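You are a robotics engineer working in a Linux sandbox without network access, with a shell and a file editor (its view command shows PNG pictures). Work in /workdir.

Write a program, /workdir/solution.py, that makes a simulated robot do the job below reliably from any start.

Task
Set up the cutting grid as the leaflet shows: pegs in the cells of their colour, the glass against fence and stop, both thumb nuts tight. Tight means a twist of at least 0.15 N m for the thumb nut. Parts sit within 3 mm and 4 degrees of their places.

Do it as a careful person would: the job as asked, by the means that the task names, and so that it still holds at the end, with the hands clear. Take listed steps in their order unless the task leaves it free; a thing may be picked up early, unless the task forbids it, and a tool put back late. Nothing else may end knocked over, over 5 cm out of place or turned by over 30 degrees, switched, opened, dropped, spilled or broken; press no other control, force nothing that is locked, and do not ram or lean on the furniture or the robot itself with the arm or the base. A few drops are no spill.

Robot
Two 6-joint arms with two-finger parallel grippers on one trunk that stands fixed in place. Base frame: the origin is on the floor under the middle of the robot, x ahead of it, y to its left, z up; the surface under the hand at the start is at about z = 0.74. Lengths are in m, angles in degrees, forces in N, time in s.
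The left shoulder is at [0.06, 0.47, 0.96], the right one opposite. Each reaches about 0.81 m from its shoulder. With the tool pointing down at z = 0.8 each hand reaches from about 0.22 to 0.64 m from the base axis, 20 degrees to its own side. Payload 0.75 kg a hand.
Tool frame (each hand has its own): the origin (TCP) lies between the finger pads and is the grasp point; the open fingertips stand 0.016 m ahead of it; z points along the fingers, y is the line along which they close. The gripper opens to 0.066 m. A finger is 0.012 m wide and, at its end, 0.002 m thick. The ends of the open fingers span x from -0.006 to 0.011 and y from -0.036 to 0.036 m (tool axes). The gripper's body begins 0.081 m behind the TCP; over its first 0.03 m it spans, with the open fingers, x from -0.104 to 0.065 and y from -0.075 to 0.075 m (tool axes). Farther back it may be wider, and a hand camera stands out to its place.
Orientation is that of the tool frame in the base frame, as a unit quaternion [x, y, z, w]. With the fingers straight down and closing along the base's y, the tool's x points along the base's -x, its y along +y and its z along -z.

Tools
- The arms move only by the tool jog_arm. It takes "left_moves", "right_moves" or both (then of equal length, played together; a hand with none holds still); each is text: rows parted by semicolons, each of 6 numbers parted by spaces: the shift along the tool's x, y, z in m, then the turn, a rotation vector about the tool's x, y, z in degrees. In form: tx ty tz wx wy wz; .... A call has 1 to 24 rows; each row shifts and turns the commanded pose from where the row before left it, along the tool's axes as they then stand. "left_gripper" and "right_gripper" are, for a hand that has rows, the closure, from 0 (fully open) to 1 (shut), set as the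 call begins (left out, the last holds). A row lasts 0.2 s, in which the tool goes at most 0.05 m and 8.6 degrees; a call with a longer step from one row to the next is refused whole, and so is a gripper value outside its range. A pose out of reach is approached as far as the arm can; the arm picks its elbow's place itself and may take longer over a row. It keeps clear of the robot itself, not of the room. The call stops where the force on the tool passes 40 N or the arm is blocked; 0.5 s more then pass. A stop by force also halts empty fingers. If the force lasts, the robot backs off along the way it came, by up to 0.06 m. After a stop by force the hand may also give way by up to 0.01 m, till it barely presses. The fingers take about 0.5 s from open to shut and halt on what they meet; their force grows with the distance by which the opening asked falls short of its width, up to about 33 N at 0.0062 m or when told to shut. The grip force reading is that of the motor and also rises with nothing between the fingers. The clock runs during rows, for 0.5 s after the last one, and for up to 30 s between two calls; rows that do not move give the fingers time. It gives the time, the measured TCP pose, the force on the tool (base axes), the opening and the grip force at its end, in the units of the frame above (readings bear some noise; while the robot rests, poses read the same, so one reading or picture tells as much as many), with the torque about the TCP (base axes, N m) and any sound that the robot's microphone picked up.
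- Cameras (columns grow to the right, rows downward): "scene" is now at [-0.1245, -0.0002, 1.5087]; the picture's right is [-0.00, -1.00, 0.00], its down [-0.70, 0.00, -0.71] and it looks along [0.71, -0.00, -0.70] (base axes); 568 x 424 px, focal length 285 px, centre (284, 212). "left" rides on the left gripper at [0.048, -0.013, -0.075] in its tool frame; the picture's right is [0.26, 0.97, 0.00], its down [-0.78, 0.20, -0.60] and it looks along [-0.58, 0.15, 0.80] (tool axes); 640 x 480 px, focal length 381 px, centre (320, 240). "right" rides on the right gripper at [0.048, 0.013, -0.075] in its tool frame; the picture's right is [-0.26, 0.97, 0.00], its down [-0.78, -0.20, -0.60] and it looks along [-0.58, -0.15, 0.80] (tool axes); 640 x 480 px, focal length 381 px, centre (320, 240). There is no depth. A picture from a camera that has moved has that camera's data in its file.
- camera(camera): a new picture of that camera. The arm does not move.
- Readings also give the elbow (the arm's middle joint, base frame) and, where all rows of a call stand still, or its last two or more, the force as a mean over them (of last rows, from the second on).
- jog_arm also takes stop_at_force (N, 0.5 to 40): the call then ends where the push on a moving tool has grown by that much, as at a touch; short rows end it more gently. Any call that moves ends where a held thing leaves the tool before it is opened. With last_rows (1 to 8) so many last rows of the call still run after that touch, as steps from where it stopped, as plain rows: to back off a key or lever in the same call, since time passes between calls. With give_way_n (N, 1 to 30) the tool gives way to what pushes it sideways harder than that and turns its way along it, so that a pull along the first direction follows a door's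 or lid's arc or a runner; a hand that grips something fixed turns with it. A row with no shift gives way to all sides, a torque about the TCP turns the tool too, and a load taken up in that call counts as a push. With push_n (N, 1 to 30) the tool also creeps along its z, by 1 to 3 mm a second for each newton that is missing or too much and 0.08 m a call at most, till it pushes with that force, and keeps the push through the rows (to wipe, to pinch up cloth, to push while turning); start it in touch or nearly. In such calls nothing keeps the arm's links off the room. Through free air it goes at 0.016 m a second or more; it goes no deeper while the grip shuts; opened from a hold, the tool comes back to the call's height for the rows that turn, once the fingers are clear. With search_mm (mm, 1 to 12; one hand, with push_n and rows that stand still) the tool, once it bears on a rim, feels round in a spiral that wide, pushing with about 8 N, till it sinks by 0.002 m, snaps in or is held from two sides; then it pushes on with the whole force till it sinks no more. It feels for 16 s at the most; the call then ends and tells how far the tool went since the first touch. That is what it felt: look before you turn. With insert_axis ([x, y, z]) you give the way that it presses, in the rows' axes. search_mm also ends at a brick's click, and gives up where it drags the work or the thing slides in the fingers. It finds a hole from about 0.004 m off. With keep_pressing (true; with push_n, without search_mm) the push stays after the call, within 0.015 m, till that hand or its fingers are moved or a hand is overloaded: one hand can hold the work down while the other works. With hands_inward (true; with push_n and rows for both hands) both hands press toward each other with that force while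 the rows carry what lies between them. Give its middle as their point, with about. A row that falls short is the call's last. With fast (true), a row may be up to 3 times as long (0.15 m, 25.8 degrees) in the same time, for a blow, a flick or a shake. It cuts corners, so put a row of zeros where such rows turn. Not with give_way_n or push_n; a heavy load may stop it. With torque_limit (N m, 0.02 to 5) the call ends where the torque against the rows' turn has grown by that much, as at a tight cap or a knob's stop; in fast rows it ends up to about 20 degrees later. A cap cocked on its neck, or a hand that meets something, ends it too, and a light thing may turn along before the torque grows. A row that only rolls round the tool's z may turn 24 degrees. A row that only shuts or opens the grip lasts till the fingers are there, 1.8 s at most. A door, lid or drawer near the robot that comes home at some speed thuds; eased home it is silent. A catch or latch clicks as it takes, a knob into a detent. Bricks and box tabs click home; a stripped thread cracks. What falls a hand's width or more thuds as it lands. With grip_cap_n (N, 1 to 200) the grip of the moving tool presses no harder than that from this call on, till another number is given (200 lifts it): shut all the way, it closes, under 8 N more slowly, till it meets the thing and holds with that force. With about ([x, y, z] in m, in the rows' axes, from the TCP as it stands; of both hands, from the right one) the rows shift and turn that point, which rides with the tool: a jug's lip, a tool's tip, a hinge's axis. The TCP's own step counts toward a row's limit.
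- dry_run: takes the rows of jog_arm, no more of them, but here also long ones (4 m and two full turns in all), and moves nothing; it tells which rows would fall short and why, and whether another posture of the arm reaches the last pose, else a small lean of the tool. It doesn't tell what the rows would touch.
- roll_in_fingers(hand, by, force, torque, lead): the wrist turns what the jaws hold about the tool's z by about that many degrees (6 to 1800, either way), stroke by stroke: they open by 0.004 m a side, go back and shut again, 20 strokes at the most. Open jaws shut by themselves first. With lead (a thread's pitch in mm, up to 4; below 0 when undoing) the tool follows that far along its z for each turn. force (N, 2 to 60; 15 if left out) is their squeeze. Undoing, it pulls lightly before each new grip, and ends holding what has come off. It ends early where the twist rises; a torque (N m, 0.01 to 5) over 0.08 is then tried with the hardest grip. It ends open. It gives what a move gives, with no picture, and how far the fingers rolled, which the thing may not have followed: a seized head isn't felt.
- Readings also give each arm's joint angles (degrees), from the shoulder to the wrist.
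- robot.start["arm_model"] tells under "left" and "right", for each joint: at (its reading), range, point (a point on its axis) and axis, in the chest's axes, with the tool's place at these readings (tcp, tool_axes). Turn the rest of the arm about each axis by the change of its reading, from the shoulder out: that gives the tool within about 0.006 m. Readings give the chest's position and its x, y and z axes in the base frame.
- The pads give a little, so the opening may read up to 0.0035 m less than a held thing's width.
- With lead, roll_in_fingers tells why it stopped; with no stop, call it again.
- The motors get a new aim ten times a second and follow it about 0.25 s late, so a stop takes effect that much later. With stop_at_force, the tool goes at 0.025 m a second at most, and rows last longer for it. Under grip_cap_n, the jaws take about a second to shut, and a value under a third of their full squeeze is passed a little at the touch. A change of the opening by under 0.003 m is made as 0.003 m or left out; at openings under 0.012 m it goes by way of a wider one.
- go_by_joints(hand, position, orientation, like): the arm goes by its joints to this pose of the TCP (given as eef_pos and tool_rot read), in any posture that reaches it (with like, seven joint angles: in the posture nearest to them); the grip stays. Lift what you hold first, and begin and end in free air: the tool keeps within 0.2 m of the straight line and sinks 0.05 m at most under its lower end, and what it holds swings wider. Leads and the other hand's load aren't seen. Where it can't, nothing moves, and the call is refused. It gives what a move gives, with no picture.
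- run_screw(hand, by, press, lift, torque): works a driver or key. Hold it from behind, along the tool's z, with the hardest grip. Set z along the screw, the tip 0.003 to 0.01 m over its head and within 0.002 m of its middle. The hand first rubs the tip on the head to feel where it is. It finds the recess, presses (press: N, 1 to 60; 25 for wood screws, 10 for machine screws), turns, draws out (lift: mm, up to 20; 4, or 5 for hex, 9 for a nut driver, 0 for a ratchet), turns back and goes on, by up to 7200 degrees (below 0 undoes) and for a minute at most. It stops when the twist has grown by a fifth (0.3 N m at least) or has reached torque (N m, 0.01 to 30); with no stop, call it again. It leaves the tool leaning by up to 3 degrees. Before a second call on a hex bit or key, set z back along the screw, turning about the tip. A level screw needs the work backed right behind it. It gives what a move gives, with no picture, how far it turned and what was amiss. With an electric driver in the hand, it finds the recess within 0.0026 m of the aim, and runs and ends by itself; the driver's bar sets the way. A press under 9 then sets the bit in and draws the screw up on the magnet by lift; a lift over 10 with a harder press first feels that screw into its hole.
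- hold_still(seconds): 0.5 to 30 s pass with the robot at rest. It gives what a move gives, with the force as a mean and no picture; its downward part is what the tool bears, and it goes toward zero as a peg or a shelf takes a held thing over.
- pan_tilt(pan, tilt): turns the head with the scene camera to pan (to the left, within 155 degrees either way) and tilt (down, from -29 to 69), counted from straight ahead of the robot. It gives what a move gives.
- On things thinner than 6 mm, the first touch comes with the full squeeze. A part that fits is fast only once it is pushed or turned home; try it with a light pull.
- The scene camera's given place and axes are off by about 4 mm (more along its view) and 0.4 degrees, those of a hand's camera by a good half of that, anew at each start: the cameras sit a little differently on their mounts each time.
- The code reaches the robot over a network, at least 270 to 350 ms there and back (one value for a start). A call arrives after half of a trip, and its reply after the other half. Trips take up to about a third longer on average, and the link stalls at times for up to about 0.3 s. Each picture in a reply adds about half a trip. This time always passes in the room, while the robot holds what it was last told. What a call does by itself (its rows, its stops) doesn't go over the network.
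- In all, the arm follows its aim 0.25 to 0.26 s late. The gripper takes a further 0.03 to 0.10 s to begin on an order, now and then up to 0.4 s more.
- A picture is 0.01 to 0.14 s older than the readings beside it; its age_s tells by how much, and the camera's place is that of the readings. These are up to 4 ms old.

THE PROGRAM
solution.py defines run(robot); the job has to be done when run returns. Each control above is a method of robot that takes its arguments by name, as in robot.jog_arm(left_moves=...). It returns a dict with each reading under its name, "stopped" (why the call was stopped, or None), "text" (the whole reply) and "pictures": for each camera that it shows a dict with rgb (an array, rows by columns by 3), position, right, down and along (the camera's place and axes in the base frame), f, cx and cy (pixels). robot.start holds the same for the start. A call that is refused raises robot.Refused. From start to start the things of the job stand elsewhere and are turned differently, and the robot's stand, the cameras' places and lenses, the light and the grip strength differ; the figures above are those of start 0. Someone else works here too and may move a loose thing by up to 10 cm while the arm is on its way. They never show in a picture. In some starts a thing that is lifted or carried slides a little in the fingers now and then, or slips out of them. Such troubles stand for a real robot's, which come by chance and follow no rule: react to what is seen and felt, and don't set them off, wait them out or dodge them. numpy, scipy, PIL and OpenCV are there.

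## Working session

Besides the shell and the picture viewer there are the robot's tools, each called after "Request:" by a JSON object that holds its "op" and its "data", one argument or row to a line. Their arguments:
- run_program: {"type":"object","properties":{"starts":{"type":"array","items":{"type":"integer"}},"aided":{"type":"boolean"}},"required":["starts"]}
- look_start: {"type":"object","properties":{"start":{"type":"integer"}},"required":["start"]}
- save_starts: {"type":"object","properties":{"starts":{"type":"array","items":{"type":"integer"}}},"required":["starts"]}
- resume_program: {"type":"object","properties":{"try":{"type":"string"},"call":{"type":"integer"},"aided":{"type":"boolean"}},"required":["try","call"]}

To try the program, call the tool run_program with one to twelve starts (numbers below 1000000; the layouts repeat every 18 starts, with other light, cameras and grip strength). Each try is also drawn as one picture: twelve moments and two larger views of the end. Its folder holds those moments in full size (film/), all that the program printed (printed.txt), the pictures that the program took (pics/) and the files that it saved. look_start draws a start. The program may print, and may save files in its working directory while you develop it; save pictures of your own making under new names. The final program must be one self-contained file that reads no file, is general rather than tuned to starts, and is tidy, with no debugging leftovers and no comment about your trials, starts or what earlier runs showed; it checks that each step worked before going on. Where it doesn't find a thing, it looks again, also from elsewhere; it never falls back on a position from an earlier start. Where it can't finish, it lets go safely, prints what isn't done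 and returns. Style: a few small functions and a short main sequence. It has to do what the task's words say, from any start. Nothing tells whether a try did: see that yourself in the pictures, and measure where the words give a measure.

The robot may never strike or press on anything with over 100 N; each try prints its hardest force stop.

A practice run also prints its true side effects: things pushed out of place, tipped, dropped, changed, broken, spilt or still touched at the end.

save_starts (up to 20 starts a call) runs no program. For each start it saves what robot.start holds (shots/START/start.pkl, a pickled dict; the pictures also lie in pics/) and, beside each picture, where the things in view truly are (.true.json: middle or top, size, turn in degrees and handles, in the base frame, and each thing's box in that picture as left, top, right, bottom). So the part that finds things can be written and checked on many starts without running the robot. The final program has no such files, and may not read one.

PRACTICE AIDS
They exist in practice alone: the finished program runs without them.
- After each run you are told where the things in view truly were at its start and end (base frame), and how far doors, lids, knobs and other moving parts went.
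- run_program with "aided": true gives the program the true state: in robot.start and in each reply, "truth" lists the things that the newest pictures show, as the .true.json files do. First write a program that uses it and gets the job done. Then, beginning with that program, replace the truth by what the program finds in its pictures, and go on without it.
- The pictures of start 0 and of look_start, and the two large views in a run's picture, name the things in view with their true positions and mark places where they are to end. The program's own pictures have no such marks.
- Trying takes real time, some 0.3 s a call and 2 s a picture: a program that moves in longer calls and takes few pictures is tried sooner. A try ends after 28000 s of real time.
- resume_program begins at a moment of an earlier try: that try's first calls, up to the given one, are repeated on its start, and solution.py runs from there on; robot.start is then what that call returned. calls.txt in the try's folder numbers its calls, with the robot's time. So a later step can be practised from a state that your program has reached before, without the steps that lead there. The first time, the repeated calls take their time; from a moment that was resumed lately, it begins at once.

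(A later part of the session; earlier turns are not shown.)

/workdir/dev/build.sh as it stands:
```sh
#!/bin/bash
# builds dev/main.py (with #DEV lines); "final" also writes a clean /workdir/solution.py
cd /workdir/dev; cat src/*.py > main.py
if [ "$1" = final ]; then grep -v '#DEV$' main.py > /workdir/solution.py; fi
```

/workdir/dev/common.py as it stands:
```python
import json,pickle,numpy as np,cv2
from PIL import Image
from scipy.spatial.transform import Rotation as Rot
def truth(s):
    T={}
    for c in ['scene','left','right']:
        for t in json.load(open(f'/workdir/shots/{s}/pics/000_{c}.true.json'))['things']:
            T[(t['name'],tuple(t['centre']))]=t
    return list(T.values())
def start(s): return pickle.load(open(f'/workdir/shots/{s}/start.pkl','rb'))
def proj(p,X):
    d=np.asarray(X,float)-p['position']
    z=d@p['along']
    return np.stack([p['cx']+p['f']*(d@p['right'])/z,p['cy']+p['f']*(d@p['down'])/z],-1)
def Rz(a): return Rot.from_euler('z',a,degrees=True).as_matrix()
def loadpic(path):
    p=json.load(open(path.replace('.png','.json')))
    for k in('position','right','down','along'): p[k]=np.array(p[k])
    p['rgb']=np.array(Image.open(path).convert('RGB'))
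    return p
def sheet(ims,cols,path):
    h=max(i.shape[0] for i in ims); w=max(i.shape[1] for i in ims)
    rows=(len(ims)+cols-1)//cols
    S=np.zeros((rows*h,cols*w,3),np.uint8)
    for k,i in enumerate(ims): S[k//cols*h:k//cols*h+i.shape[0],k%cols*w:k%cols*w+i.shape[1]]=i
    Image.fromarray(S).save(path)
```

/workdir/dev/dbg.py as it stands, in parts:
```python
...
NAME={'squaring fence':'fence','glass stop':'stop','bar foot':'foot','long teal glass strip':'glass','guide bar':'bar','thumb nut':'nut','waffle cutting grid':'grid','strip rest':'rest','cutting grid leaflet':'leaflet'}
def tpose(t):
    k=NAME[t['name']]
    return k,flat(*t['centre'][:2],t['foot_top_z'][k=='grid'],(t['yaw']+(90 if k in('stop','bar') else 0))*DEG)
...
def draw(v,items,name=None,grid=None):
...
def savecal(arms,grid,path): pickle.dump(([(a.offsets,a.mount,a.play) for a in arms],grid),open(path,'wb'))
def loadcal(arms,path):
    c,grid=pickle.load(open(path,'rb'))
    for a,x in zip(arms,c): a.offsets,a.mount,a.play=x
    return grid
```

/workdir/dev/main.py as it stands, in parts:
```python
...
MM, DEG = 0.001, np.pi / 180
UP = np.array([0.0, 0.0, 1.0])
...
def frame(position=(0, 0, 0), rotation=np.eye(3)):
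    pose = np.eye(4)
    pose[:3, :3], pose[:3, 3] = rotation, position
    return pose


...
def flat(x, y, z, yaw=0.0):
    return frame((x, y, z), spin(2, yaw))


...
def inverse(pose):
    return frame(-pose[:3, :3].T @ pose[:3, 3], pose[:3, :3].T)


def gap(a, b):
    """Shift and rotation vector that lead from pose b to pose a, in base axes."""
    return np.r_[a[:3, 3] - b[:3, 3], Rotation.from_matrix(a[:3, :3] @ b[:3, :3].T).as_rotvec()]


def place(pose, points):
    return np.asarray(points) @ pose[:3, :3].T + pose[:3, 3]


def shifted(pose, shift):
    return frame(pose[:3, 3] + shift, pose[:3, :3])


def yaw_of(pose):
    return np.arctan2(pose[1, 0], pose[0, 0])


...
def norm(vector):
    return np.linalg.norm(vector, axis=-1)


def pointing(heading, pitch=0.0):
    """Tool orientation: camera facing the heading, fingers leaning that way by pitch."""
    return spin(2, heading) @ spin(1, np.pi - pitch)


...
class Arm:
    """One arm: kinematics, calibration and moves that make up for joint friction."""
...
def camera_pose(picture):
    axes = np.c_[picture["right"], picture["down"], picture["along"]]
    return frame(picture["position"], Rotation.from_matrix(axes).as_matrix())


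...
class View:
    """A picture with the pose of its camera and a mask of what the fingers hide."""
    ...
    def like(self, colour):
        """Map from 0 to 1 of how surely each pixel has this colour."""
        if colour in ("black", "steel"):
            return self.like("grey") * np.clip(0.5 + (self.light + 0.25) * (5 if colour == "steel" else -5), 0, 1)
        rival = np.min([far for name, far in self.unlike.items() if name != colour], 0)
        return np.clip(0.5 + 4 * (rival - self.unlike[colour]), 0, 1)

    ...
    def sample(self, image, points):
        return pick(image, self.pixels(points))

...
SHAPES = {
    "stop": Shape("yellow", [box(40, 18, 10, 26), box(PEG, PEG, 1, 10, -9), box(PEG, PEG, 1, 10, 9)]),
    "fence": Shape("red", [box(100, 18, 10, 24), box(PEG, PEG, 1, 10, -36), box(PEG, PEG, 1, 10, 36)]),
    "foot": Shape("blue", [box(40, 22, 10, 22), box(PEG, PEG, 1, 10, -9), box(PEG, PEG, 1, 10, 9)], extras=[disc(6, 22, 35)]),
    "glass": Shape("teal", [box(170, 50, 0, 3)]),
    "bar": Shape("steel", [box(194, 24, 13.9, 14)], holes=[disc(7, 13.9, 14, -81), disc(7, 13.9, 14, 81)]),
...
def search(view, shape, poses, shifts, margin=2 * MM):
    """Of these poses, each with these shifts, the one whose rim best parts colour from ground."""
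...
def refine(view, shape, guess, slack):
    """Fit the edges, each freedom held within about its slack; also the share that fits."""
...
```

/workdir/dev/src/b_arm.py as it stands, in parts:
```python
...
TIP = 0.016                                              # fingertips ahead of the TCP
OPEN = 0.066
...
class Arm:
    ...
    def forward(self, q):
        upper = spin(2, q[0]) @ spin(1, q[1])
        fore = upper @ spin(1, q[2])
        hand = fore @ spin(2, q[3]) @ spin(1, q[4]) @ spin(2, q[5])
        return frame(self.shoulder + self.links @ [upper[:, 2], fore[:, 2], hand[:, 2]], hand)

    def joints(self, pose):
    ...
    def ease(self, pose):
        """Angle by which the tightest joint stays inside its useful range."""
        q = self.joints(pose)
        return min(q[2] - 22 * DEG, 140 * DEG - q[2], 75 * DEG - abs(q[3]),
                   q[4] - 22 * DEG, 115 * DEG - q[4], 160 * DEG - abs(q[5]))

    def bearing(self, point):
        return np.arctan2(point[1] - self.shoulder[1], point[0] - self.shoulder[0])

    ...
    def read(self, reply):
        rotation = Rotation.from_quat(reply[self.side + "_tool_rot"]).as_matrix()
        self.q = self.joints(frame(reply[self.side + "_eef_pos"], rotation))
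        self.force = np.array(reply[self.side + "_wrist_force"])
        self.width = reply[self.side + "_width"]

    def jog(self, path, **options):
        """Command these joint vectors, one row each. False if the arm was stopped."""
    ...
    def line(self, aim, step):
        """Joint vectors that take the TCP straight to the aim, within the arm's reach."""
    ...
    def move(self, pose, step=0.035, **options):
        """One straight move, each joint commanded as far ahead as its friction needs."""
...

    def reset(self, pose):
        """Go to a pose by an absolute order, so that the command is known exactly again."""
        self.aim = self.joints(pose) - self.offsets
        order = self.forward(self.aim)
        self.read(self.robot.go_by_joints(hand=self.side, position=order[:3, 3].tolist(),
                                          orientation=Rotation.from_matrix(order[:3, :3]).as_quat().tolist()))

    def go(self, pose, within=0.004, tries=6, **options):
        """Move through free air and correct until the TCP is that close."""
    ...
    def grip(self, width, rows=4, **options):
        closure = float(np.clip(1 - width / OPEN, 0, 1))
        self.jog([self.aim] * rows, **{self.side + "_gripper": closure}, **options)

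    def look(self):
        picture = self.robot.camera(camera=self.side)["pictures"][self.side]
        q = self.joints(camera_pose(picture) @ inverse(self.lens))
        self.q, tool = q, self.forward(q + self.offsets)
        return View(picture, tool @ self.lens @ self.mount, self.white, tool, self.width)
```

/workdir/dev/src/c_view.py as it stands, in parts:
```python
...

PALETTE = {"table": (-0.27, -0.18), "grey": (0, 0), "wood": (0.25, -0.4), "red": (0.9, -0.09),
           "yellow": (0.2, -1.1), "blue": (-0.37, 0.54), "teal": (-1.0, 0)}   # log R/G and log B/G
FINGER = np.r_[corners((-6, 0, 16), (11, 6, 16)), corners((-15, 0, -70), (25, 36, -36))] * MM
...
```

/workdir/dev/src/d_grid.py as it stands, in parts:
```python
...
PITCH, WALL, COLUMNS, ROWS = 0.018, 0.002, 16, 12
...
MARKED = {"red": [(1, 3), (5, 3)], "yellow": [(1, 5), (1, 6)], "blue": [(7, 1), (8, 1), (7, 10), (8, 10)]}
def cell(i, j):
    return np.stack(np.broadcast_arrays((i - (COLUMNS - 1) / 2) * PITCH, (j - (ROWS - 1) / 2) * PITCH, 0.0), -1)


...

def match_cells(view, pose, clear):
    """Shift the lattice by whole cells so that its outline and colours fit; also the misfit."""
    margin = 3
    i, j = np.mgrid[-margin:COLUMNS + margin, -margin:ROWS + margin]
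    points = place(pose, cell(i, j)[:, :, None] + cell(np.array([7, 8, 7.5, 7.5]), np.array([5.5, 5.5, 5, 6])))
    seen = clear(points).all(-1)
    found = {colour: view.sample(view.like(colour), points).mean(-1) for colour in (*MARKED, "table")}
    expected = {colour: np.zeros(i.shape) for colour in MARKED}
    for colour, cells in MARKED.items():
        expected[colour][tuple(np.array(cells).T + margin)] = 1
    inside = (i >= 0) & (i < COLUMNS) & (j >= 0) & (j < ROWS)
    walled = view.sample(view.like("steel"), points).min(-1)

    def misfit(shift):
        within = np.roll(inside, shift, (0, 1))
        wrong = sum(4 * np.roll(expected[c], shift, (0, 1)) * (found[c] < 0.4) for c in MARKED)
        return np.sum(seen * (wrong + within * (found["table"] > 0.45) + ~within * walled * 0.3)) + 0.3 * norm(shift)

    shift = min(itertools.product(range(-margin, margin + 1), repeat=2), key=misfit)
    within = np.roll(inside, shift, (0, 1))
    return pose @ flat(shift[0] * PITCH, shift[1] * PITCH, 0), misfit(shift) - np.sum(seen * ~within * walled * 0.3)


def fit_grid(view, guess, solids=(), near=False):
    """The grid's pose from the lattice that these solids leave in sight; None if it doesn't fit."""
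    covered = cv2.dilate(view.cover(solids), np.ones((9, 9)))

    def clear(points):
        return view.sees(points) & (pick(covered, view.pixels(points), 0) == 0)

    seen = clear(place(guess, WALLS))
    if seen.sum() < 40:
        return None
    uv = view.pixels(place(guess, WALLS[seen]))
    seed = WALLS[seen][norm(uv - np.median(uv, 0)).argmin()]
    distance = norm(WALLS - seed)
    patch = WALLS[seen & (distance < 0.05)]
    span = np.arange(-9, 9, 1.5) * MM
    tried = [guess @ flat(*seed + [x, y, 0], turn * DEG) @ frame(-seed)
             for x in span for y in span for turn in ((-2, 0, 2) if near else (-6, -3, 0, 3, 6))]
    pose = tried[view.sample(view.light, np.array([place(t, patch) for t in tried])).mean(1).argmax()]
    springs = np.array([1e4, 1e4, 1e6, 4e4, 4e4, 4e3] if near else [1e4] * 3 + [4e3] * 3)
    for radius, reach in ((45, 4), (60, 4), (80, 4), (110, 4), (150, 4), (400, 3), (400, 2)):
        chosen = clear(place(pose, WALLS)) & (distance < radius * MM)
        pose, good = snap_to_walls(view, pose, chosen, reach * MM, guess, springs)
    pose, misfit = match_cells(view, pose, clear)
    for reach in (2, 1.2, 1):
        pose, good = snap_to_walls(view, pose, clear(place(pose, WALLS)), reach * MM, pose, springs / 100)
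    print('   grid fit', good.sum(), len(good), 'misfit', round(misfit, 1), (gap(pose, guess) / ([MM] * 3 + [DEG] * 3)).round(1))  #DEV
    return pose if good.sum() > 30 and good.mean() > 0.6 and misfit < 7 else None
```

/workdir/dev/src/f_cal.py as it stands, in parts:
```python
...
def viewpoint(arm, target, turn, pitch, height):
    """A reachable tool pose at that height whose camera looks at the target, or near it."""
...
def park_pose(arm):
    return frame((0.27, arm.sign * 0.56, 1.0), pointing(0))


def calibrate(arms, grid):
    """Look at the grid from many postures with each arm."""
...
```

```bash
cd /workdir; d=$(ls -d runs/*/ | tail -1); echo $d; cut -c1-190 $d/printed.txt | grep -v '^  cal' | head -80; grep '^  cal' $d/printed.txt | tail -1
```

```text
runs/014_start4/
   grid fit 983 1003 misfit 0.4 [13.5 23.3 -2.4  0.6  0.5  4.1]
   grid fit 976 1002 misfit 0.0 [ 7.6 -3.1  1.8 -0.  -1.1 -0.1]
   grid fit 858 881 misfit 0.0 [-1.7 -1.9 -0.1  0.   0.3 -0. ]
   grid fit 1041 1086 misfit 0.0 [-0.7  0.3 -0.6  0.   0.  -0. ]
   grid fit 809 832 misfit 0.0 [-0.4 -0.2 -0.1  0.   0.   0. ]
   grid fit 938 995 misfit -0.0 [-0.1 -0.5  0.3  0.  -0.   0. ]
   grid fit 819 838 misfit 0.0 [-0.2 -0.1  0.4 -0.   0.1  0. ]
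   grid fit 577 591 misfit 0.0 [-0.   0.3 -0.4  0.1  0.1  0. ]
   grid fit 705 727 misfit 0.0 [ 0.1  0.1 -0.2  0.   0.  -0. ]
   grid fit 1010 1010 misfit 8.4 [10.8  8.9  7.9  1.7 -3.8 -1.2]
   grid fit 1100 1100 misfit 8.4 [13.6 10.3  0.   1.3 -4.5 -0.7]
   grid fit 877 877 misfit 8.3 [12.3  8.  -4.1  0.6 -4.3 -1.1]
   grid fit 1010 1035 misfit 12.3 [11.1 -4.9 -1.5 -0.9 -3.5 -1.8]
   grid fit 773 778 misfit 8.0 [ 2.8  7.5  1.9  1.5 -3.8 -0.9]
   grid fit 918 922 misfit 8.7 [-5.2 14.3 14.5  2.9 -2.3  0.2]
   grid fit 775 781 misfit 0.3 [-7.9 17.6  4.4  3.4 -2.2  0.2]
   grid fit 778 790 misfit 0.0 [-3.   2.3  1.3 -0.2  0.1  0. ]
   grid fit 785 786 misfit 0.0 [ 2.1 -0.6 -0.1  0.1 -0.   0. ]
left 0 [ 0.4  1.6 -1.3  0.1 -0.3  0.1] jerr [ 0.04 -0.56  1.32  0.3  -0.96 -0.09] lag [-0.16  0.01 -1.96 -0.02  1.08  0.24] [-2.3  -0.15 -0.63 -0.57]
left -0.03 [ 0.4 -0.5 -1.6  0.1 -0.2 -0.2] jerr [-0.08  0.25 -0.19  0.2  -0.12  0.05] lag [-0.09 -0.41 -0.38 -0.27  0.    0.1 ] [-2.3  -0.33 -0.63 -0.44]
left -0.03 [-1.2 -0.8 -2.3 -0.1  0.2 -0.2] jerr [-0.05  0.15  0.14 -0.25 -0.19  0.22] lag [ 0.14 -2.22 -0.52 -0.02  0.28 -0.07] [-2.3  -0.33 -0.63 -0.44]
left -0.03 [-0.9 -0.4 -2.  -0.   0.3 -0.1] jerr [-0.01  0.26 -0.13 -0.23  0.09  0.1 ] lag [ 0.15 -2.48 -0.48  0.31  0.19 -0.21] [-2.3  -0.33 -0.63 -0.44]
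left -0.033 [ 0.9 -0.   1.   0.1 -0.2 -0.2] jerr [-0.01  0.1  -0.41  0.2   0.24  0.12] lag [ 0.15 -2.58 -0.05  0.11 -0.33 -0.24] [-2.3  -0.33 -0.63 -0.44]
left -0.036 [-0.8  1.1 -3.2  0.   0.1  0.1] jerr [ 0.03 -0.17  0.95 -0.02 -0.7  -0.05] lag [ 0.11 -0.4  -1.01 -0.06  0.38 -0.07] [-2.3  -0.33 -0.63 -0.44]
left -0.039 [-0.1  0.4  0.5  0.  -0.1  0.1] jerr [-0.   -0.22  0.34  0.08 -0.16 -0.1 ] lag [-0.09 -0.17 -1.35 -0.16  0.54 -0.01] [-2.3  -0.33 -0.63 -0.44]
left 0 [ 3.2 -2.6  3.7 -0.4 -0.5 -0.2] jerr [-0.09 -0.05 -0.72 -0.11  0.12  0.17] lag [ 0.21 -2.55  0.28  0.03 -0.24 -0.32] [-2.57 -0.33 -1.08  0.07]
left -0.03 [-0.2 -0.1 -0.2  0.  -0.   0. ] jerr [-0.04  0.    0.04  0.05 -0.06 -0.07] lag [ 0.25 -0.33  0.02  0.03 -0.06 -0.24] [-2.57 -0.33 -1.08  0.04]
left -0.03 [-0.5  0.2 -0.6  0.   0.1  0. ] jerr [ 0.    0.03  0.08 -0.02 -0.03  0.01] lag [ 0.25 -0.36 -0.01  0.1  -0.09 -0.33] [-2.57 -0.33 -1.08  0.04]
left -0.03 [ 2.9 -0.9 -0.1 -0.3 -0.5  0.2] jerr [ 0.06  0.17 -0.29 -0.01 -0.46 -0.19] lag [ 0.19 -0.5  -0.66  0.08  0.34 -0.13] [-2.57 -0.33 -1.08  0.04]
left -0.033 [ 0.8  0.2  1.3 -0.1 -0.2  0. ] jerr [ 0.07 -0.13 -0.07  0.01  0.03  0.06] lag [-0.16 -0.37 -0.03  0.07  0.28  0.05] [-2.57 -0.33 -1.08  0.04]
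left -0.036 [-0.3  0.1  0.6  0.1  0.2  0. ] jerr [-0.01  0.03 -0.19  0.02  0.4  -0.03] lag [-0.15 -0.4   0.16  0.06 -0.49  0.14] [-2.57 -0.33 -1.08  0.04]
left -0.039 [ 0.1 -0.4 -0.2 -0.2 -0.4 -0.1] jerr [-0.05 -0.17  0.36  0.03 -0.61  0.05] lag [-0.11 -0.22 -0.2   0.04  0.12  0.07] [-2.57 -0.33 -1.08  0.04]
left 0 [ 1.6  0.3  3.4 -0.4 -0.8 -0.1] jerr [ 0.18 -0.71  0.12 -0.   -0.24  0.27] lag [-0.27 -1.7  -0.08 -0.08  0.12 -0.38] [-1.91 -0.33 -1.03 -0.04]
left -0.03 [ 1.2 -1.4  1.5 -0.2 -0.4 -0.1] jerr [-0.12 -0.21 -0.11 -0.01 -0.1  -0.01] lag [-0.14 -0.12  0.03 -0.06 -0.02 -0.38] [-1.91 -0.18 -1.03 -0.04]
left -0.03 [-0.7 -0.   0.3 -0.1 -0.1  0.1] jerr [-0.03 -0.21  0.24 -0.05 -0.2  -0.11] lag [ 0.13  0.1  -0.21 -0.02  0.29 -0.27] [-1.91 -0.18 -1.03 -0.04]
left -0.03 [ 0.7 -0.9 -0.7 -0.   0.1  0.1] jerr [-0.06  0.3  -0.26 -0.09  0.05 -0.11] lag [ 0.18 -0.21 -0.65  0.02  0.25 -0.28] [-1.91 -0.18 -1.03 -0.04]
left -0.033 [ 1.9 -1.4  0.9 -0.1 -0.3  0.1] jerr [-0.09  0.04 -0.34  0.04  0.02 -0.24] lag [ 0.28 -0.25  0.17 -0.11 -0.12 -0.15] [-1.91 -0.18 -1.03 -0.04]
left -0.036 [ 0.2 -0.1  0.5 -0.  -0.   0.2] jerr [-0.   -0.05 -0.07 -0.01  0.11 -0.23] lag [ 0.28 -0.19  0.24 -0.07 -0.22  0.34] [-1.91 -0.18 -1.03 -0.04]
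left -0.039 [ 0.   0.1 -0.2 -0.  -0.   0.2] jerr [ 0.02  0.02  0.02 -0.01 -0.05 -0.2 ] lag [ 0.26 -0.22  0.22 -0.07 -0.17  0.54] [-1.91 -0.18 -1.03 -0.04]
left 0 [-0.4 -0.7 -0.9 -0.3 -0.1  0.1] jerr [-0.05 -0.03  0.25 -0.12 -0.49 -0.07] lag [-0.07 -0.15 -1.08  0.04  0.61  0.22] [-1.8  -0.16 -1.   -0.04]
left -0.03 [ 0.4 -0.8 -0.   0.1  0.2 -0.4] jerr [-0.01  0.23 -0.43 -0.07  0.38  0.45] lag [ 0.1  -0.4   0.27  0.15 -0.5  -0.3 ] [-1.8  -0.33 -1.   -0.04]
left -0.03 [-0.7  1.  -4.1  0.1  0.  -0.1] jerr [ 0.01  0.27  0.45  0.05 -0.66  0.09] lag [ 0.08 -1.9  -0.18  0.03  0.16 -0.39] [-1.8  -0.33 -1.   -0.04]
left -0.03 [ 0.6 -0.4 -0.4  0.1  0.  -0.1] jerr [-0.    0.18 -0.24  0.05  0.12  0.08] lag [ 0.09 -2.08 -0.65  0.03  0.04 -0.38] [-1.8  -0.33 -1.   -0.04]
left -0.033 [ 1.  -0.5  1.  -0.3 -0.3  0.2] jerr [ 0.05 -0.16  0.06 -0.01 -0.3  -0.17] lag [ 0.04 -0.34 -0.22  0.08  0.21 -0.13] [-1.8  -0.33 -1.   -0.04]
left -0.036 [ 1.4 -1.3  1.6 -0.4 -0.5 -0.1] jerr [-0.02 -0.22  0.02  0.1  -0.44  0.03] lag [-0.07 -0.12 -0.29 -0.03  0.35  0.09] [-1.8  -0.33 -1.   -0.04]
left -0.039 [-1.   0.9 -2.4  0.4  0.3 -0.2] jerr [-0.05  0.33 -0.04  0.1   0.23  0.09] lag [-0.04 -0.45 -0.12 -0.17  0.1   0.02] [-1.8  -0.33 -1.   -0.04]
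right 0 [ 1.  -0.5  0.9 -0.1 -0.4 -0. ] jerr [ 0.   -0.17  0.03 -0.41 -0.09  0.31] lag [ 0.12 -0.2  -0.86  0.31 -0.03 -0.16] [-1.37 -0.26 -0.85 -0.56]
right -0.03 [ 3.7  2.9  3.1  0.7 -0.7 -0.3] jerr [-0.1  -0.27 -0.41  0.18 -0.31  0.07] lag [ 0.22  0.01 -0.19  0.13  0.19 -0.23] [-1.37 -0.07 -0.85 -0.56]
right -0.03 [ 1.2  1.2 -0.2  0.1 -0.1  0.1] jerr [ 0.03  0.18 -0.23 -0.02 -0.12 -0.01] lag [ 0.19 -0.17  0.04 -0.06  0.31 -0.15] [-1.37 -0.07 -0.85 -0.56]
right -0.03 [ 0.3 -0.6 -0.6 -0.1  0.2  0.1] jerr [-0.14  0.16 -0.08  0.06  0.11 -0.24] lag [ 0.05 -1.37  0.13 -0.14  0.21  0.09] [-1.37 -0.07 -0.85 -0.56]
right -0.033 [ 0.5 -1.   0.2 -0.3 -0.   0. ] jerr [-0.04  0.01 -0.08 -0.36  0.25  0.19] lag [ 0.13 -0.23  0.21  0.29 -0.35 -0.07] [-1.37 -0.07 -0.85 -0.56]
right -0.036 [-0.3 -0.1 -0.  -0.1  0.1 -0.1] jerr [ 0.02  0.06 -0.08  0.    0.21  0.09] lag [ 0.12 -0.28  0.29  0.29 -0.56 -0.2 ] [-1.37 -0.07 -0.85 -0.56]
right -0.039 [ 0.8  0.7 -0.5  0.3 -0.2 -0.1] jerr [-0.06  0.04  0.06  0.16 -0.48 -0.08] lag [ 0.19 -0.26  0.23  0.13 -0.08 -0.03] [-1.37 -0.07 -0.85 -0.56]
right 0 [ 0.8 -1.6 -4.1 -0.1  0.  -0.3] jerr [-0.17  0.23  0.38 -0.06 -0.56  0.17] lag [ 0.07 -0.3  -1.11 -0.02  0.68 -0.32] [-1.83 -0.23 -1.   -0.56]
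right -0.03 [ 2.7  1.1  2.2  0.2 -0.5  0.2] jerr [-0.04  0.01 -0.46 -0.16 -0.12 -0.23] lag [ 0.13 -0.24 -0.15  0.09 -0.   -0.09] [-1.83 -0.24 -1.   -0.56]
right -0.03 [-0.5 -0.9 -3.1 -0.4  0.3 -0.2] jerr [ 0.    0.45 -0.23 -0.12  0.31  0.22] lag [ 0.13 -0.67  0.08  0.21 -0.22 -0.1 ] [-1.83 -0.24 -1.   -0.56]
right -0.03 [-1.   0.1 -3.9 -0.3  0.4  0.1] jerr [ 0.06  0.51 -0.19  0.04  0.13 -0.1 ] lag [ 0.07 -2.15  0.27  0.16 -0.35 -0.02] [-1.83 -0.24 -1.   -0.56]
right -0.033 [-0.5  0.2 -1.4 -0.1  0.2  0.2] jerr [ 0.01  0.24 -0.16  0.11  0.15 -0.26] lag [-0.1  -2.39  0.43  0.1  -0.5   0.15] [-1.83 -0.24 -1.   -0.56]
right -0.036 [ 0.1  0.2  1.4  0.1  0.1 -0. ] jerr [-0.05 -0.07 -0.16  0.17  0.23 -0.09] lag [-0.04 -2.33  0.59 -0.24 -0.72  0.23] [-1.83 -0.24 -1.   -0.56]
right -0.039 [ 0.4 -1.  -1.6 -0.1 -0.  -0.1] jerr [-0.07  0.1   0.12 -0.12 -0.17  0.03] lag [ 0.16 -0.53  0.46 -0.13 -0.55  0.12] [-1.83 -0.24 -1.   -0.56]
right 0 [ 1.   1.7 -2.1  0.2 -0.1 -0.4] jerr [ 0.04  0.35 -0.24  0.14 -0.35  0.37] lag [-0.16 -2.64 -0.32  0.06  0.23 -0.22] [-2.53 -0.24 -0.86 -0.39]
right -0.03 [ 2.   0.6 -0.2  0.2 -0.1  0. ] jerr [-0.1   0.27 -0.47  0.12 -0.04 -0.17] lag [-0.06 -0.51  0.08 -0.19 -0.08 -0.04] [-2.53 -0.43 -0.86 -0.06]
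right -0.03 [ 0.8 -0.5 -1.7 -0.1 -0.   0. ] jerr [-0.05  0.26 -0.16 -0.1  -0.06 -0.03] lag [ 0.15 -2.54  0.24 -0.09 -0.06  0.15] [-2.53 -0.43 -0.86 -0.06]
right -0.03 [ 0.2 -0.6 -1.8 -0.2  0.   0. ] jerr [-0.    0.23 -0.06 -0.18 -0.03  0.05] lag [ 0.15 -2.77  0.29  0.25 -0.09  0.06] [-2.53 -0.43 -0.86 -0.06]
right -0.033 [-0.2 -0.   1.3 -0.2  0.   0. ] jerr [ 0.07 -0.03 -0.19 -0.18  0.37  0.13] lag [ 0.07 -2.76  0.48  0.44 -0.46 -0.01] [-2.53 -0.43 -0.86 -0.06]
right -0.036 [-1.9  1.2 -0.8  0.5 -0.  -0.3] jerr [ 0.07 -0.35  0.84  0.43 -0.79  0.16] lag [-0.16 -0.33 -0.36  0.01  0.32 -0.05] [-2.53 -0.43 -0.86 -0.06]
right -0.039 [-0.2 -1.3 -1.7 -0.2  0.3 -0.1] jerr [-0.09  0.24 -0.12 -0.05  0.24  0.05] lag [-0.07 -0.57 -0.64 -0.02  0.08 -0.17] [-2.53 -0.43 -0.86 -0.06]
right 0 [ 1.8  0.4  2.9  0.1 -0.6  0.1] jerr [ 0.04 -0.35 -0.1  -0.16 -0.15  0.  ] lag [-0.16 -2.21  0.04  0.08  0.03 -0.15] [-2.32 -0.43 -1.15  0.01]
right -0.03 [ 0.4  0.3  1.4  0.2 -0.1  0.2] jerr [-0.07 -0.17 -0.06  0.22  0.11 -0.4 ] lag [-0.1  -0.25  0.07 -0.14 -0.23  0.25] [-2.32 -0.31 -1.15  0.05]
right -0.03 [ 0.2  0.1 -0.5  0.2 -0.1  0.2] jerr [-0.07  0.03  0.06  0.22 -0.22 -0.39] lag [ 0.16 -0.29  0.01 -0.36 -0.    0.63] [-2.32 -0.31 -1.15  0.05]
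right -0.03 [ 2.1 -0.1  0.8 -0.1 -0.3 -0.5] jerr [-0.01  0.05 -0.27 -0.23 -0.06  0.62] lag [ 0.18 -0.3  -0.73 -0.12  0.15  0.02] [-2.32 -0.31 -1.15  0.05]
right -0.033 [ 0.8  0.8  0.1 -0.2 -0.3 -0.3] jerr [ 0.21  0.04 -0.09 -0.35 -0.13  0.7 ] lag [-0.05 -0.34 -0.    0.42  0.04 -0.82] [-2.32 -0.31 -1.15  0.05]
right -0.036 [0.3 1.6 1.2 0.3 0.  0.3] jerr [ 0.08 -0.07 -0.17  0.33  0.17 -0.46] lag [-0.17 -0.27  0.17  0.09 -0.26 -0.36] [-2.32 -0.31 -1.15  0.05]
right -0.039 [-0.4  0.3 -0.8  0.2 -0.1  0.1] jerr [ 0.    0.    0.2   0.16 -0.32 -0.24] lag [-0.18 -0.27 -0.03 -0.24  0.06  0.35] [-2.32 -0.31 -1.15  0.05]
  cal right 1.0 [-1.49 -0.37  0.06  1.91  3.96 -2.38] [3.  1.8 0.4] [ 0.4 -0.1] -95.13
```

```bash
cd /workdir/dev; cat > t12.py <<'EOF'
from common import *
from dbg import *
import glob
d='/workdir/runs/014_start4/'
class Fake: start=start(4)
arms=[Arm(Fake,s) for s in('left','right')]; grid=loadcal(arms,d+'cal.pkl')
ims=[]
for a in arms:
  for f in sorted(glob.glob(d+'pics/*_%s.png'%a.side))[1:6:4]:
    p=loadpic(f); q=a.joints(camera_pose(p)@inverse(a.lens)); tool=a.forward(q+a.offsets)
    v=View(p,tool@a.lens@a.mount,a.white,tool,.066); g=fit_grid(v,grid,near=True); g=grid if g is None else g
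    xy=np.stack(np.meshgrid(np.arange(-150,30,.4),np.arange(-110,20,.4)),-1)*MM; P=place(g,np.dstack([xy,0*xy[...,0]]))
    ims.append(np.clip(v.sample(v.rgb,P)*1.4,0,255).astype(np.uint8))
    ims.append((np.dstack([v.sample(v.like(c),P) for c in('red','yellow','blue')])*255+v.sample(v.like('table'),P)[...,None]*90).clip(0,255).astype(np.uint8))
sheet(ims,4,'v.png')
EOF
python t12.py
```

```text
   grid fit 977 997 misfit 0.0 [ 0.4  0.   0.2 -0.  -0.   0. ]
   grid fit 811 834 misfit -0.0 [-0.1 -0.1 -0.1 -0.   0.   0. ]
   grid fit 1007 1007 misfit 8.0 [ 0.  -0.4 -0.4 -0.1 -0.1  0. ]
   grid fit 767 770 misfit 4.0 [ 0.2 -0.1 -0.  -0.1 -0.1 -0. ]
```

View /workdir/dev/v.png

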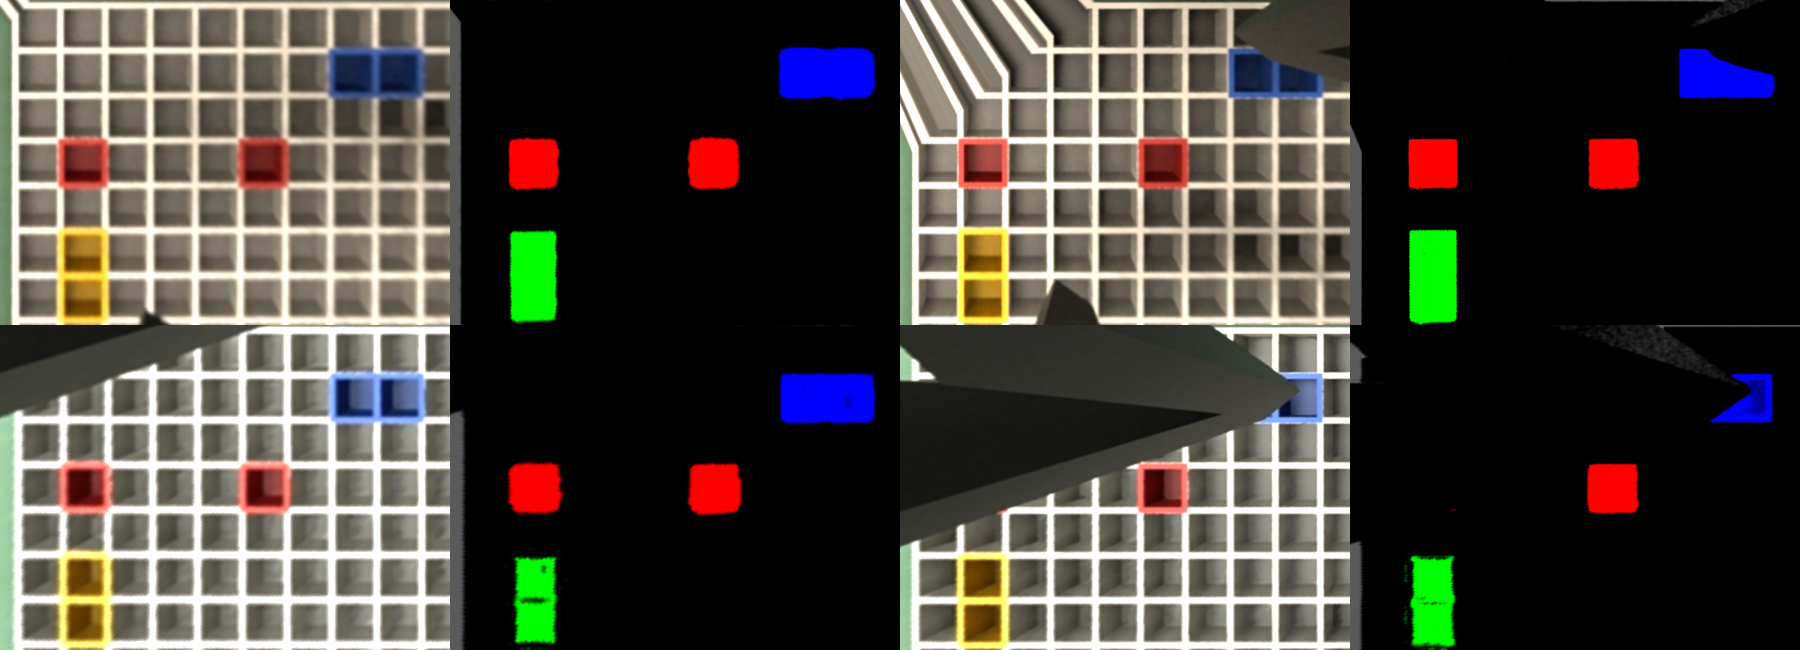

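```bash
cd /workdir/dev; python - <<'EOF'
s=open('src/d_grid.py').read()
a=s.index('def match_cells'); b=s.index('def fit_grid')
s=s[:a]+'''def match_cells(view, pose, clear):
    """Shift the lattice by whole cells so that its outline and colours fit; also the misfit."""
    margin = 3
    i, j = np.mgrid[-margin:COLUMNS + margin, -margin:ROWS + margin]
    points = place(pose, cell(i, j))
    seen = clear(points)
    found = {colour: view.sample(view.like(colour), points) > 0.4 for colour in (*MARKED, "table")}

    def misfit(shift, doubt):
        a, b = i - shift[0], j - shift[1]
        within = (a >= 0) & (a < COLUMNS) & (b >= 0) & (b < ROWS)
        wrong = sum(4 * ((a == m) & (b == n) & ~found[colour]) for colour in MARKED for m, n in MARKED[colour])
        return np.sum(seen * (wrong + np.where(found["table"], within, doubt * ~within))) + doubt * norm(shift)

    shift = min(itertools.product(range(-margin, margin + 1), repeat=2), key=lambda s: misfit(s, 0.3))
    return pose @ flat(shift[0] * PITCH, shift[1] * PITCH, 0), misfit(shift, 0)


'''+s[b:]
open('src/d_grid.py','w').write(s)
s=open('src/c_view.py').read()
s=s.replace('"wood": (0.25, -0.4)','"wood": (0.28, -0.36)').replace('"yellow": (0.2, -1.1)','"yellow": (0.15, -0.9)')
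open('src/c_view.py','w').write(s)
s=open('src/b_arm.py').read()
s=s.replace('''    def reset(self''','''    def trim(self, pose, **options):
        """A small step down or aside that spares the sticky waist and elbow: the wrist makes up."""
        miss = gap(pose, self.pose)[[0, 1, 2, 5]]
        slopes = np.array([gap(self.forward(self.q + 1e-4 * row), self.forward(self.q))[[0, 1, 2, 5]]
                           for row in np.eye(6)]).T / 1e-4
        step = np.zeros(6)
        step[[1, 3, 4, 5]] = np.linalg.solve(slopes[:, [1, 3, 4, 5]], miss)
        if step[1] < 0:
            step[1], step[3:] = 0, np.linalg.solve(slopes[[0, 1, 3], 3:], miss[[0, 1, 3]])
        aim = self.aim + step
        return self.jog(self.line(aim, 0.003) + [aim] * 2, **options)

    def reset(self''')
open('src/b_arm.py','w').write(s)
EOF
./build.sh; cd ..; cat > dev/x1.py <<'EOF'
from dbg import *
PL={'stop':[flat(-.117,0,-.01,90*DEG)],'fence':[flat(-.081,-.045,-.01)],'foot':[flat(0,.081,-.01),flat(0,-.081,-.01)],'glass':[flat(-.023,-.011,0)],'bar':[flat(0,0,.004,90*DEG)],'nut':[flat(0,.081,.025),flat(0,-.081,.025)]}
TIPS={'stop':.0135,'fence':.013,'foot':.0125,'glass':-.001,'bar':.005,'nut':.005}
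def grasp(kind,flip,pitch=0,along=0):
    return flat(along,0,TIPS[kind],flip)@frame(rotation=pointing(0,pitch))@frame((-.002,0,-TIP))
def lattice(r,s): 
    a=np.arange(-r,r+s/2,s); return np.array([(x,y,0) for x in a for y in a])
def locate(v,kind,guess,r=.024,turns=range(-12,13,4)):
    sh=SHAPES[kind]
    pose,sc=search(v,sh,[guess@flat(0,0,0,t*DEG) for t in turns],lattice(r,r/10))
    for _ in range(2): pose,share=refine(v,sh,pose,[.01,.01,.0005,.002,.002,.2])
    print('  locate',kind,round(sc,2),round(share,2),gap(pose,guess)/U); draw(v,[(sh,pose)],'loc_'+kind)
    return pose
def inhand(v,kind,H,slack=(5,1.5,3,1.5,5,1.5)):
    sh=SHAPES[kind]; pose=v.tool@H
    for _ in range(2): pose,share=refine(v,sh,pose,np.array(slack)*U)
    H2=inverse(v.tool)@pose; print('  inhand',kind,round(share,2),gap(inverse(H)@H2,np.eye(4))/U)
    return H2
def high(arm,z=.86):
    p=arm.pose.copy(); p[2,3]=max(z,p[2,3]); arm.go(p,within=1)
def take(arm,kind,guess,target,along=0):
    high(arm); arm.go(viewpoint(arm,guess[:3,3],0,0,.88),within=1); pose=locate(arm.look(),kind,guess)
    opts=[(grasp(kind,f,0,along*np.cos(t)),target@flat(0,0,0,t)) for f in(0,np.pi) for t in(0,np.pi)]
    if kind=='nut': 
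        pose=flat(*pose[:3,3],yaw_of(pose)+30*DEG*np.round((arm.bearing(pose[:3,3])-yaw_of(pose))/(30*DEG))); opts=[(grasp(kind,0),flat(*target[:3,3],arm.bearing(target[:3,3])))]
    G,T=min(opts,key=lambda o:abs(arm.joints(pose@o[0])[5])+abs(arm.joints(o[1]@o[0])[5]))
    print('ease',arm.ease(pose@G)/DEG,arm.ease(T@G)/DEG)
    w=SHAPES[kind].size[1]; arm.grip(min(w+.022,OPEN))
    arm.go(shifted(pose@G,.045*UP),within=.003); pose=locate(arm.look(),kind,pose,.005,(-2,0,2))
    arm.move(shifted(pose@G,.02*UP),step=.01); arm.move(shifted(pose@G,.007*UP),step=.005); arm.trim(shifted(pose@G,.002*UP)); arm.trim(pose@G)
    print(' at grasp',gap(arm.pose,pose@G)/U,arm.force)
    arm.grip(0,rows=6); print(' width',arm.width,gap(arm.pose,pose@G)/U)
    v=arm.look(); H=inhand(v,kind,inverse(v.tool)@pose); draw(v,[(SHAPES[kind],v.tool@H)],'grip_'+kind)
    arm.move(shifted(arm.pose,.05*UP),step=.015)
    v=arm.look(); H=inhand(v,kind,H); draw(v,[(SHAPES[kind],v.tool@H)],'lift_'+kind); print('  vs plan',gap(G@H,np.eye(4))/U)
    return H,T
class State: seated=[]; grid=None
def see(arm,kind,H,rel,near=True,tag=''):
    v=arm.look(); H=inhand(v,kind,H); pose=v.tool@H
    solids=[place(pose,s) for s in SHAPES[kind].solids]+[place(State.grid@p,s) for k,p in State.seated for s in SHAPES[k].solids]
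    g=fit_grid(v,State.grid,solids,near)
    if g is not None: State.grid=g
    print(tag,'part vs place',gap(inverse(State.grid@rel)@pose,np.eye(4))/U,'F',arm.force,'w',arm.width); draw(v,[(SHAPES[kind],pose),(SHAPES[kind],State.grid@rel,(255,255,0))],tag+'_'+kind,g)
    return H
def bring(arm,kind,H,T,rim):
    rel=inverse(State.grid)@T; goal=lambda h:State.grid@rel@flat(0,0,h)@inverse(H)
    arm.go(goal(rim+.035),within=.003); H=see(arm,kind,H,rel,False,'wide')
    arm.move(goal(rim+.02),step=.01); arm.move(goal(rim+.008),step=.005); H=see(arm,kind,H,rel,tag='hover')
    for h in(.005,.003,.002): arm.trim(goal(rim+h)); print('  trim',gap(arm.pose,goal(rim+h))/U)
    H=see(arm,kind,H,rel,tag='low')
    arm.trim(goal(rim+.001)); print('  trim',gap(arm.pose,goal(rim+.001))/U)
    return H,rel
def sink(arm,d,**o):
    aim=arm.joints(shifted(arm.forward(arm.aim),-d*UP)); z=arm.pose
    ok=arm.jog(arm.line(aim,.002)+[aim]*2,**o); print('  sink',d,ok,gap(arm.pose,z)/U,arm.force); return ok
def leave(arm,kind,rel,extra=.014):
    arm.grip(min(SHAPES[kind].size[1]+extra,OPEN),rows=5); arm.move(shifted(arm.pose,.045*UP),step=.015); arm.grip(OPEN)
    State.seated.append((kind,rel)); v=arm.look()
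    g=fit_grid(v,State.grid,[place(State.grid@p,s) for k,p in State.seated for s in SHAPES[k].solids])
    if g is not None: State.grid=g
    pose=State.grid@rel
    for _ in range(3): pose,share=refine(v,SHAPES[kind],pose,np.array([5,5,5,5,5,5])*U)
    print('RESULT',kind,round(share,2),gap(inverse(State.grid@rel)@pose,np.eye(4))/U); draw(v,[(SHAPES[kind],pose)],'done_'+kind,g)
def peg(arm,kind,guess,k=0):
    H,T=take(arm,kind,guess,State.grid@PL[kind][k]); H,rel=bring(arm,kind,H,T,.01)
    for d in(.004,.004,.004,.004,.004): sink(arm,d)
    see(arm,kind,H,rel,tag='pushed'); sink(arm,-.008); leave(arm,kind,rel)
def begin(robot,cal):
    arms=[Arm(robot,s) for s in('left','right')]
    for a in arms: a.go(park_pose(a),within=1); a.reset(park_pose(a))
    T=[tpose(t) for t in robot.camera(camera='scene')['truth'] if t['name'] in NAME]
    State.grid=loadcal(arms,cal)
    return arms,T
EOF
cat > solution.py <<'EOF'
import sys; sys.path.insert(0,'/workdir/dev')
from x1 import *
def run(robot):
    arms=[Arm(robot,s) for s in('left','right')]; L,R=arms
    for a in arms: a.go(park_pose(a),within=1); a.reset(park_pose(a))
    T=[tpose(t) for t in robot.camera(camera='scene')['truth'] if t['name'] in NAME]
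    State.grid=calibrate(arms,[p for k,p in T if k=='grid'][0]); savecal(arms,State.grid,'/workdir/dev/cal4.pkl')
    T=[tpose(t) for t in robot.camera(camera='scene')['truth'] if t['name'] in NAME]
    get=lambda kind,side=0:max([p for k,p in T if k==kind],key=lambda p:p[1,3]*side)
    peg(L,'stop',get('stop'))
    peg(L,'fence',get('fence'))
EOF
```

```text
(no output)
```

Request:
{"op": "run_program", "data": {
  "starts": [4],
  "aided": true
}}

```text
start 4: the program ran to its end; ended at 236 s after 117 calls; force stops 0; side effects: none; picture: runs/015_start4/film.png
truly, at the start (base frame, m): waffle cutting grid middle [0.402, -0.096, 0.748], turned -94.0 degrees; squaring fence middle [0.443, 0.325, 0.752], turned 139.0 degrees; glass stop middle [0.46, 0.143, 0.753], turned -167.0 degrees; bar foot middle [0.37, 0.182, 0.757], turned -91.0 degrees; bar foot middle [0.31, -0.416, 0.757], turned -27.0 degrees; long teal glass strip middle [0.556, 0.21, 0.759], turned -90.0 degrees; guide bar middle [0.54, -0.361, 0.747], turned 28.0 degrees; thumb nut middle [0.433, -0.283, 0.748], turned -176.0 degrees; thumb nut middle [0.326, -0.297, 0.748], turned 140.0 degrees; strip rest middle [0.556, 0.21, 0.749], turned -90.0 degrees
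truly, at the end (base frame, m): waffle cutting grid middle [0.401, -0.103, 0.748], turned -94.0 degrees; squaring fence middle [0.363, -0.018, 0.758], turned 85.0 degrees; glass stop middle [0.487, 0.213, 0.753], turned -167.0 degrees; bar foot middle [0.37, 0.182, 0.757], turned -91.0 degrees; bar foot middle [0.31, -0.416, 0.757], turned -27.0 degrees; guide bar middle [0.54, -0.361, 0.747], turned 28.0 degrees; thumb nut middle [0.433, -0.283, 0.748], turned -176.0 degrees; thumb nut middle [0.326, -0.297, 0.748], turned 140.0 degrees; cutting grid leaflet middle [0.757, 0.005, 0.873], turned -75.0 degrees
  0.11] [  9.5 -10.8  10.2]
  sink 0.004 True [ 0.1 -0.  -0.1  0.  -0.   0. ] [ 7.  -7.3 12.9]
  inhand stop 0.49 [ 0.96 -0.4   0.02 -0.15  0.52 -0.29]
   grid fit 78 81 misfit 0.0 [ 0.4 -0.4 -0.1 -0.  -0.  -0. ]
pushed part vs place [ 0.58 -0.23 -1.78 -0.76  1.94 -0.21] F [ 7.  -7.3 12.9] w 0.0
  sink -0.008 True [-0.06  0.03  0.   -0.04  0.02  0.01] [ 3.  -3.5  4.1]
   grid fit 213 214 misfit 0.0 [-0.7 -8.3 -0.2  0.   0.1 -0.1]
RESULT stop 0.65 [-0.22  0.39  2.33  2.85  3.85  0.11]
  locate fence 0.54 0.41 [-0.03 -3.69 -0.12 -0.    0.   -1.1 ]
ease 21.561064268142232 12.469795569537853
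  locate fence 1.0 1.0 [-0.42  0.28  0.01 -0.    0.   -0.18]
 at grasp [ 0.32  0.04  0.27  0.22 -0.39  0.17] [-0.4 -1.   4.5]
 width 0.0171 [ 0.63  0.53  0.07  0.22 -0.4   0.06]
  inhand fence 0.94 [-4.52 -2.   -3.88  1.44  0.03  0.76]
  inhand fence 0.89 [-2.41 -0.46 -1.56 -0.55 -0.54 -0.07]
  vs plan [-6.98 -1.2  -5.33  1.41 -0.74  0.54]
  inhand fence 0.71 [-1.45  0.5  -0.03  1.42 -1.08  0.28]
   grid fit 326 326 misfit 0.0 [ 0.6 -0.6  0.3 -0.1 -0.1 -0. ]
wide part vs place [-1.94  1.85 44.65  1.42 -0.98  0.56] F [-11.9  18.6  -0.5] w 0.0171
  inhand fence 0.78 [ 2.69 -0.3   1.18 -1.32 -1.51  0.73]
   grid fit 244 245 misfit 0.0 [ 0.1 -0.1  0.1 -0.  -0.  -0. ]
hover part vs place [ 2.64  0.52 19.22 -1.31 -1.16  0.69] F [-0.4  0.2  2.1] w 0.0171
  trim [-0.17  0.61 -2.09  0.97 -1.61  0.4 ]
  trim [ 0.03  0.51 -0.09  0.97 -1.62 -0.01]
  trim [ 0.62 -0.4   0.21  0.81 -1.62 -0.01]
  inhand fence 0.9 [-0.09 -0.3  -0.57 -0.7   3.86 -1.27]
   grid fit 193 195 misfit 0.0 [ 0.2 -0.  -0.2 -0.   0.  -0. ]
low part vs place [ 0.69 -1.66 11.63 -2.28  2.92 -1.3 ] F [-5.4  8.6  1.7] w 0.0171
  trim [ 0.21 -0.9  -0.07 -3.79 -1.86 -0.52]
  sink 0.004 True [ 0.49 -0.3  -0.49 -0.25 -0.08  0.08] [0.4 0.3 2.2]
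  sink 0.004 True [ 0.18 -0.9  -2.59 -0.24 -0.08 -0.  ] [ 0.2 -0.5  5.6]
  sink 0.004 True [-0.21 -0.29 -1.39 -0.17  0.01  0.16] [-2.9  2.9  5.4]
  sink 0.004 True [-1.23 -1.28 -5.59 -0.08  0.08 -0.01] [ 2.4 -5.2  3.5]
  sink 0.004 True [-0.1   0.21 -4.   -0.    0.   -0.  ] [-0.9 -0.7  4.6]
  inhand fence 0.68 [-2.37 -0.4  -0.83 -0.43 -8.68  1.43]
   grid fit 186 188 misfit 0.0 [-0.2  0.1  0.2  0.   0.  -0. ]
pushed part vs place [-8.2  -1.45 -3.76 -2.8  -4.2   1.4 ] F [-0.9 -0.7  4.6] w 0.0171
  sink -0.008 True [-0.38  0.85 -0.17  0.44  0.2   0.04] [-1.1  0.9 -0.2]
   grid fit 763 769 misfit 0.0 [-0.6  1.3 -0.2  0.  -0.   0. ]
RESULT fence 0.82 [-6.18 -0.91 -7.37  0.98 -0.76  0.26]
```

```bash
cd /workdir; d=$(ls -d runs/*/ | tail -1); echo $d; awk '/locate/{f=1} f' $d/printed.txt | cut -c1-150 | head -40; grep '^  cal' $d/printed.txt | sed -n '9p;$p'; ls $d
```

```text
runs/015_start4/
  locate stop 0.99 0.88 [-2.57 -4.75 -0.09  0.   -0.01 -0.42]
ease 37.695913621230304 16.07716736321519
  locate stop 0.0 0.0 [-5. -5.  0.  0.  0. -2.]
 at grasp [-1.93  1.04 -1.19  0.43  0.16 -0.02] [-4.2  3.6  4.3]
 width 0.0 [-0.74  0.71 -1.48  0.47 -0.15  0.45]
  inhand stop 0.0 [-0. -0.  0. -0. -0.  0.]
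  inhand stop 0.0 [-0.  0.  0. -0. -0. -0.]
  vs plan [ 1.82  1.07  1.7  -0.28 -0.32 -0.52]
  inhand stop 0.31 [ 3.22 -0.53  0.34 -0.52 -9.11 -0.33]
   grid fit 108 109 misfit 0.0 [-0.4  0.3 -0.3  0.1 -0.  -0. ]
wide part vs place [ 4.62 -1.59 45.06 -0.83 -9.43 -0.28] F [-11.9  15.3  -0.1] w 0.0
  inhand stop 0.29 [-2.57  1.61  0.44 -0.39  0.6  -0.36]
   grid fit 102 104 misfit 0.0 [-0.2  0.1 -0.1 -0.1  0.1 -0. ]
hover part vs place [ 0.88 -1.99 24.78 -1.26  0.02 -0.1 ] F [ 10.7 -12.5  -0.9] w 0.0
  trim [ 0.41 -0.79  3.97 -1.26  0.26 -0.04]
  trim [ 1.5  -1.73  9.29 -1.38 -0.08 -0.15]
  trim [ 1.02 -0.19  1.58 -1.25  0.03  0.07]
  inhand stop 0.36 [-1.32 -0.55 -0.1   0.    1.42 -0.05]
   grid fit 96 96 misfit 0.0 [ 0.1  0.1  0.4 -0.  -0.   0. ]
low part vs place [-0.7  -1.15 12.97 -1.13  1.38  0.01] F [ 3.5 -5.3  3.3] w 0.0
  trim [-0.2   1.28 -2.78 -0.31  1.81 -0.17]
  sink 0.004 True [-0.01 -0.6  -1.39  0.01 -0.11  0.11] [-2.5  2.9  3.4]
  sink 0.004 True [ 0.    0.3  -4.41  0.11  0.11 -0.01] [-9.3 12.1  2.8]
  sink 0.004 True [ 0.69 -0.5  -2.68 -0.34 -0.23  0.02] [ 3.8 -5.3  3.5]
  sink 0.004 True [ 0.19 -0.4  -1.79  0.01 -0.11  0.11] [  9.5 -10.8  10.2]
  sink 0.004 True [ 0.1 -0.  -0.1  0.  -0.   0. ] [ 7.  -7.3 12.9]
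  inhand stop 0.49 [ 0.96 -0.4   0.02 -0.15  0.52 -0.29]
   grid fit 78 81 misfit 0.0 [ 0.4 -0.4 -0.1 -0.  -0.  -0. ]
pushed part vs place [ 0.58 -0.23 -1.78 -0.76  1.94 -0.21] F [ 7.  -7.3 12.9] w 0.0
  sink -0.008 True [-0.06  0.03  0.   -0.04  0.02  0.01] [ 3.  -3.5  4.1]
   grid fit 213 214 misfit 0.0 [-0.7 -8.3 -0.2  0.   0.1 -0.1]
RESULT stop 0.65 [-0.22  0.39  2.33  2.85  3.85  0.11]
  locate fence 0.54 0.41 [-0.03 -3.69 -0.12 -0.    0.   -1.1 ]
ease 21.561064268142232 12.469795569537853
  locate fence 1.0 1.0 [-0.42  0.28  0.01 -0.    0.   -0.18]
 at grasp [ 0.32  0.04  0.27  0.22 -0.39  0.17] [-0.4 -1.   4.5]
 width 0.0171 [ 0.63  0.53  0.07  0.22 -0.4   0.06]
  inhand fence 0.94 [-4.52 -2.   -3.88  1.44  0.03  0.76]
  inhand fence 0.89 [-2.41 -0.46 -1.56 -0.55 -0.54 -0.07]
  vs plan [-6.98 -1.2  -5.33  1.41 -0.74  0.54]
  cal left 0.9 [ 0.01  0.04  0.11  0.21 -1.02  5.45] [ 0.3  1.6 -0.4] [ 0.41 -0.09] -94.24
  cal right 3.8 [-1.46 -0.25 -0.04  1.95  4.02 -2.26] [3.3 2.  0. ] [ 0.4 -0.1] -95.23
calls.txt
d001_loc_stop.jpg
d002_loc_stop.jpg
d003_grip_stop.jpg
d004_lift_stop.jpg
d005_wide_stop.jpg
d006_hover_stop.jpg
d007_low_stop.jpg
d008_pushed_stop.jpg
d009_done_stop.jpg
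d010_loc_fence.jpg
d011_loc_fence.jpg
d012_grip_fence.jpg
d013_lift_fence.jpg
d014_wide_fence.jpg
d015_hover_fence.jpg
d016_low_fence.jpg
d017_pushed_fence.jpg
d018_done_fence.jpg
film
film.png
pics
printed.txt
solution.py
```

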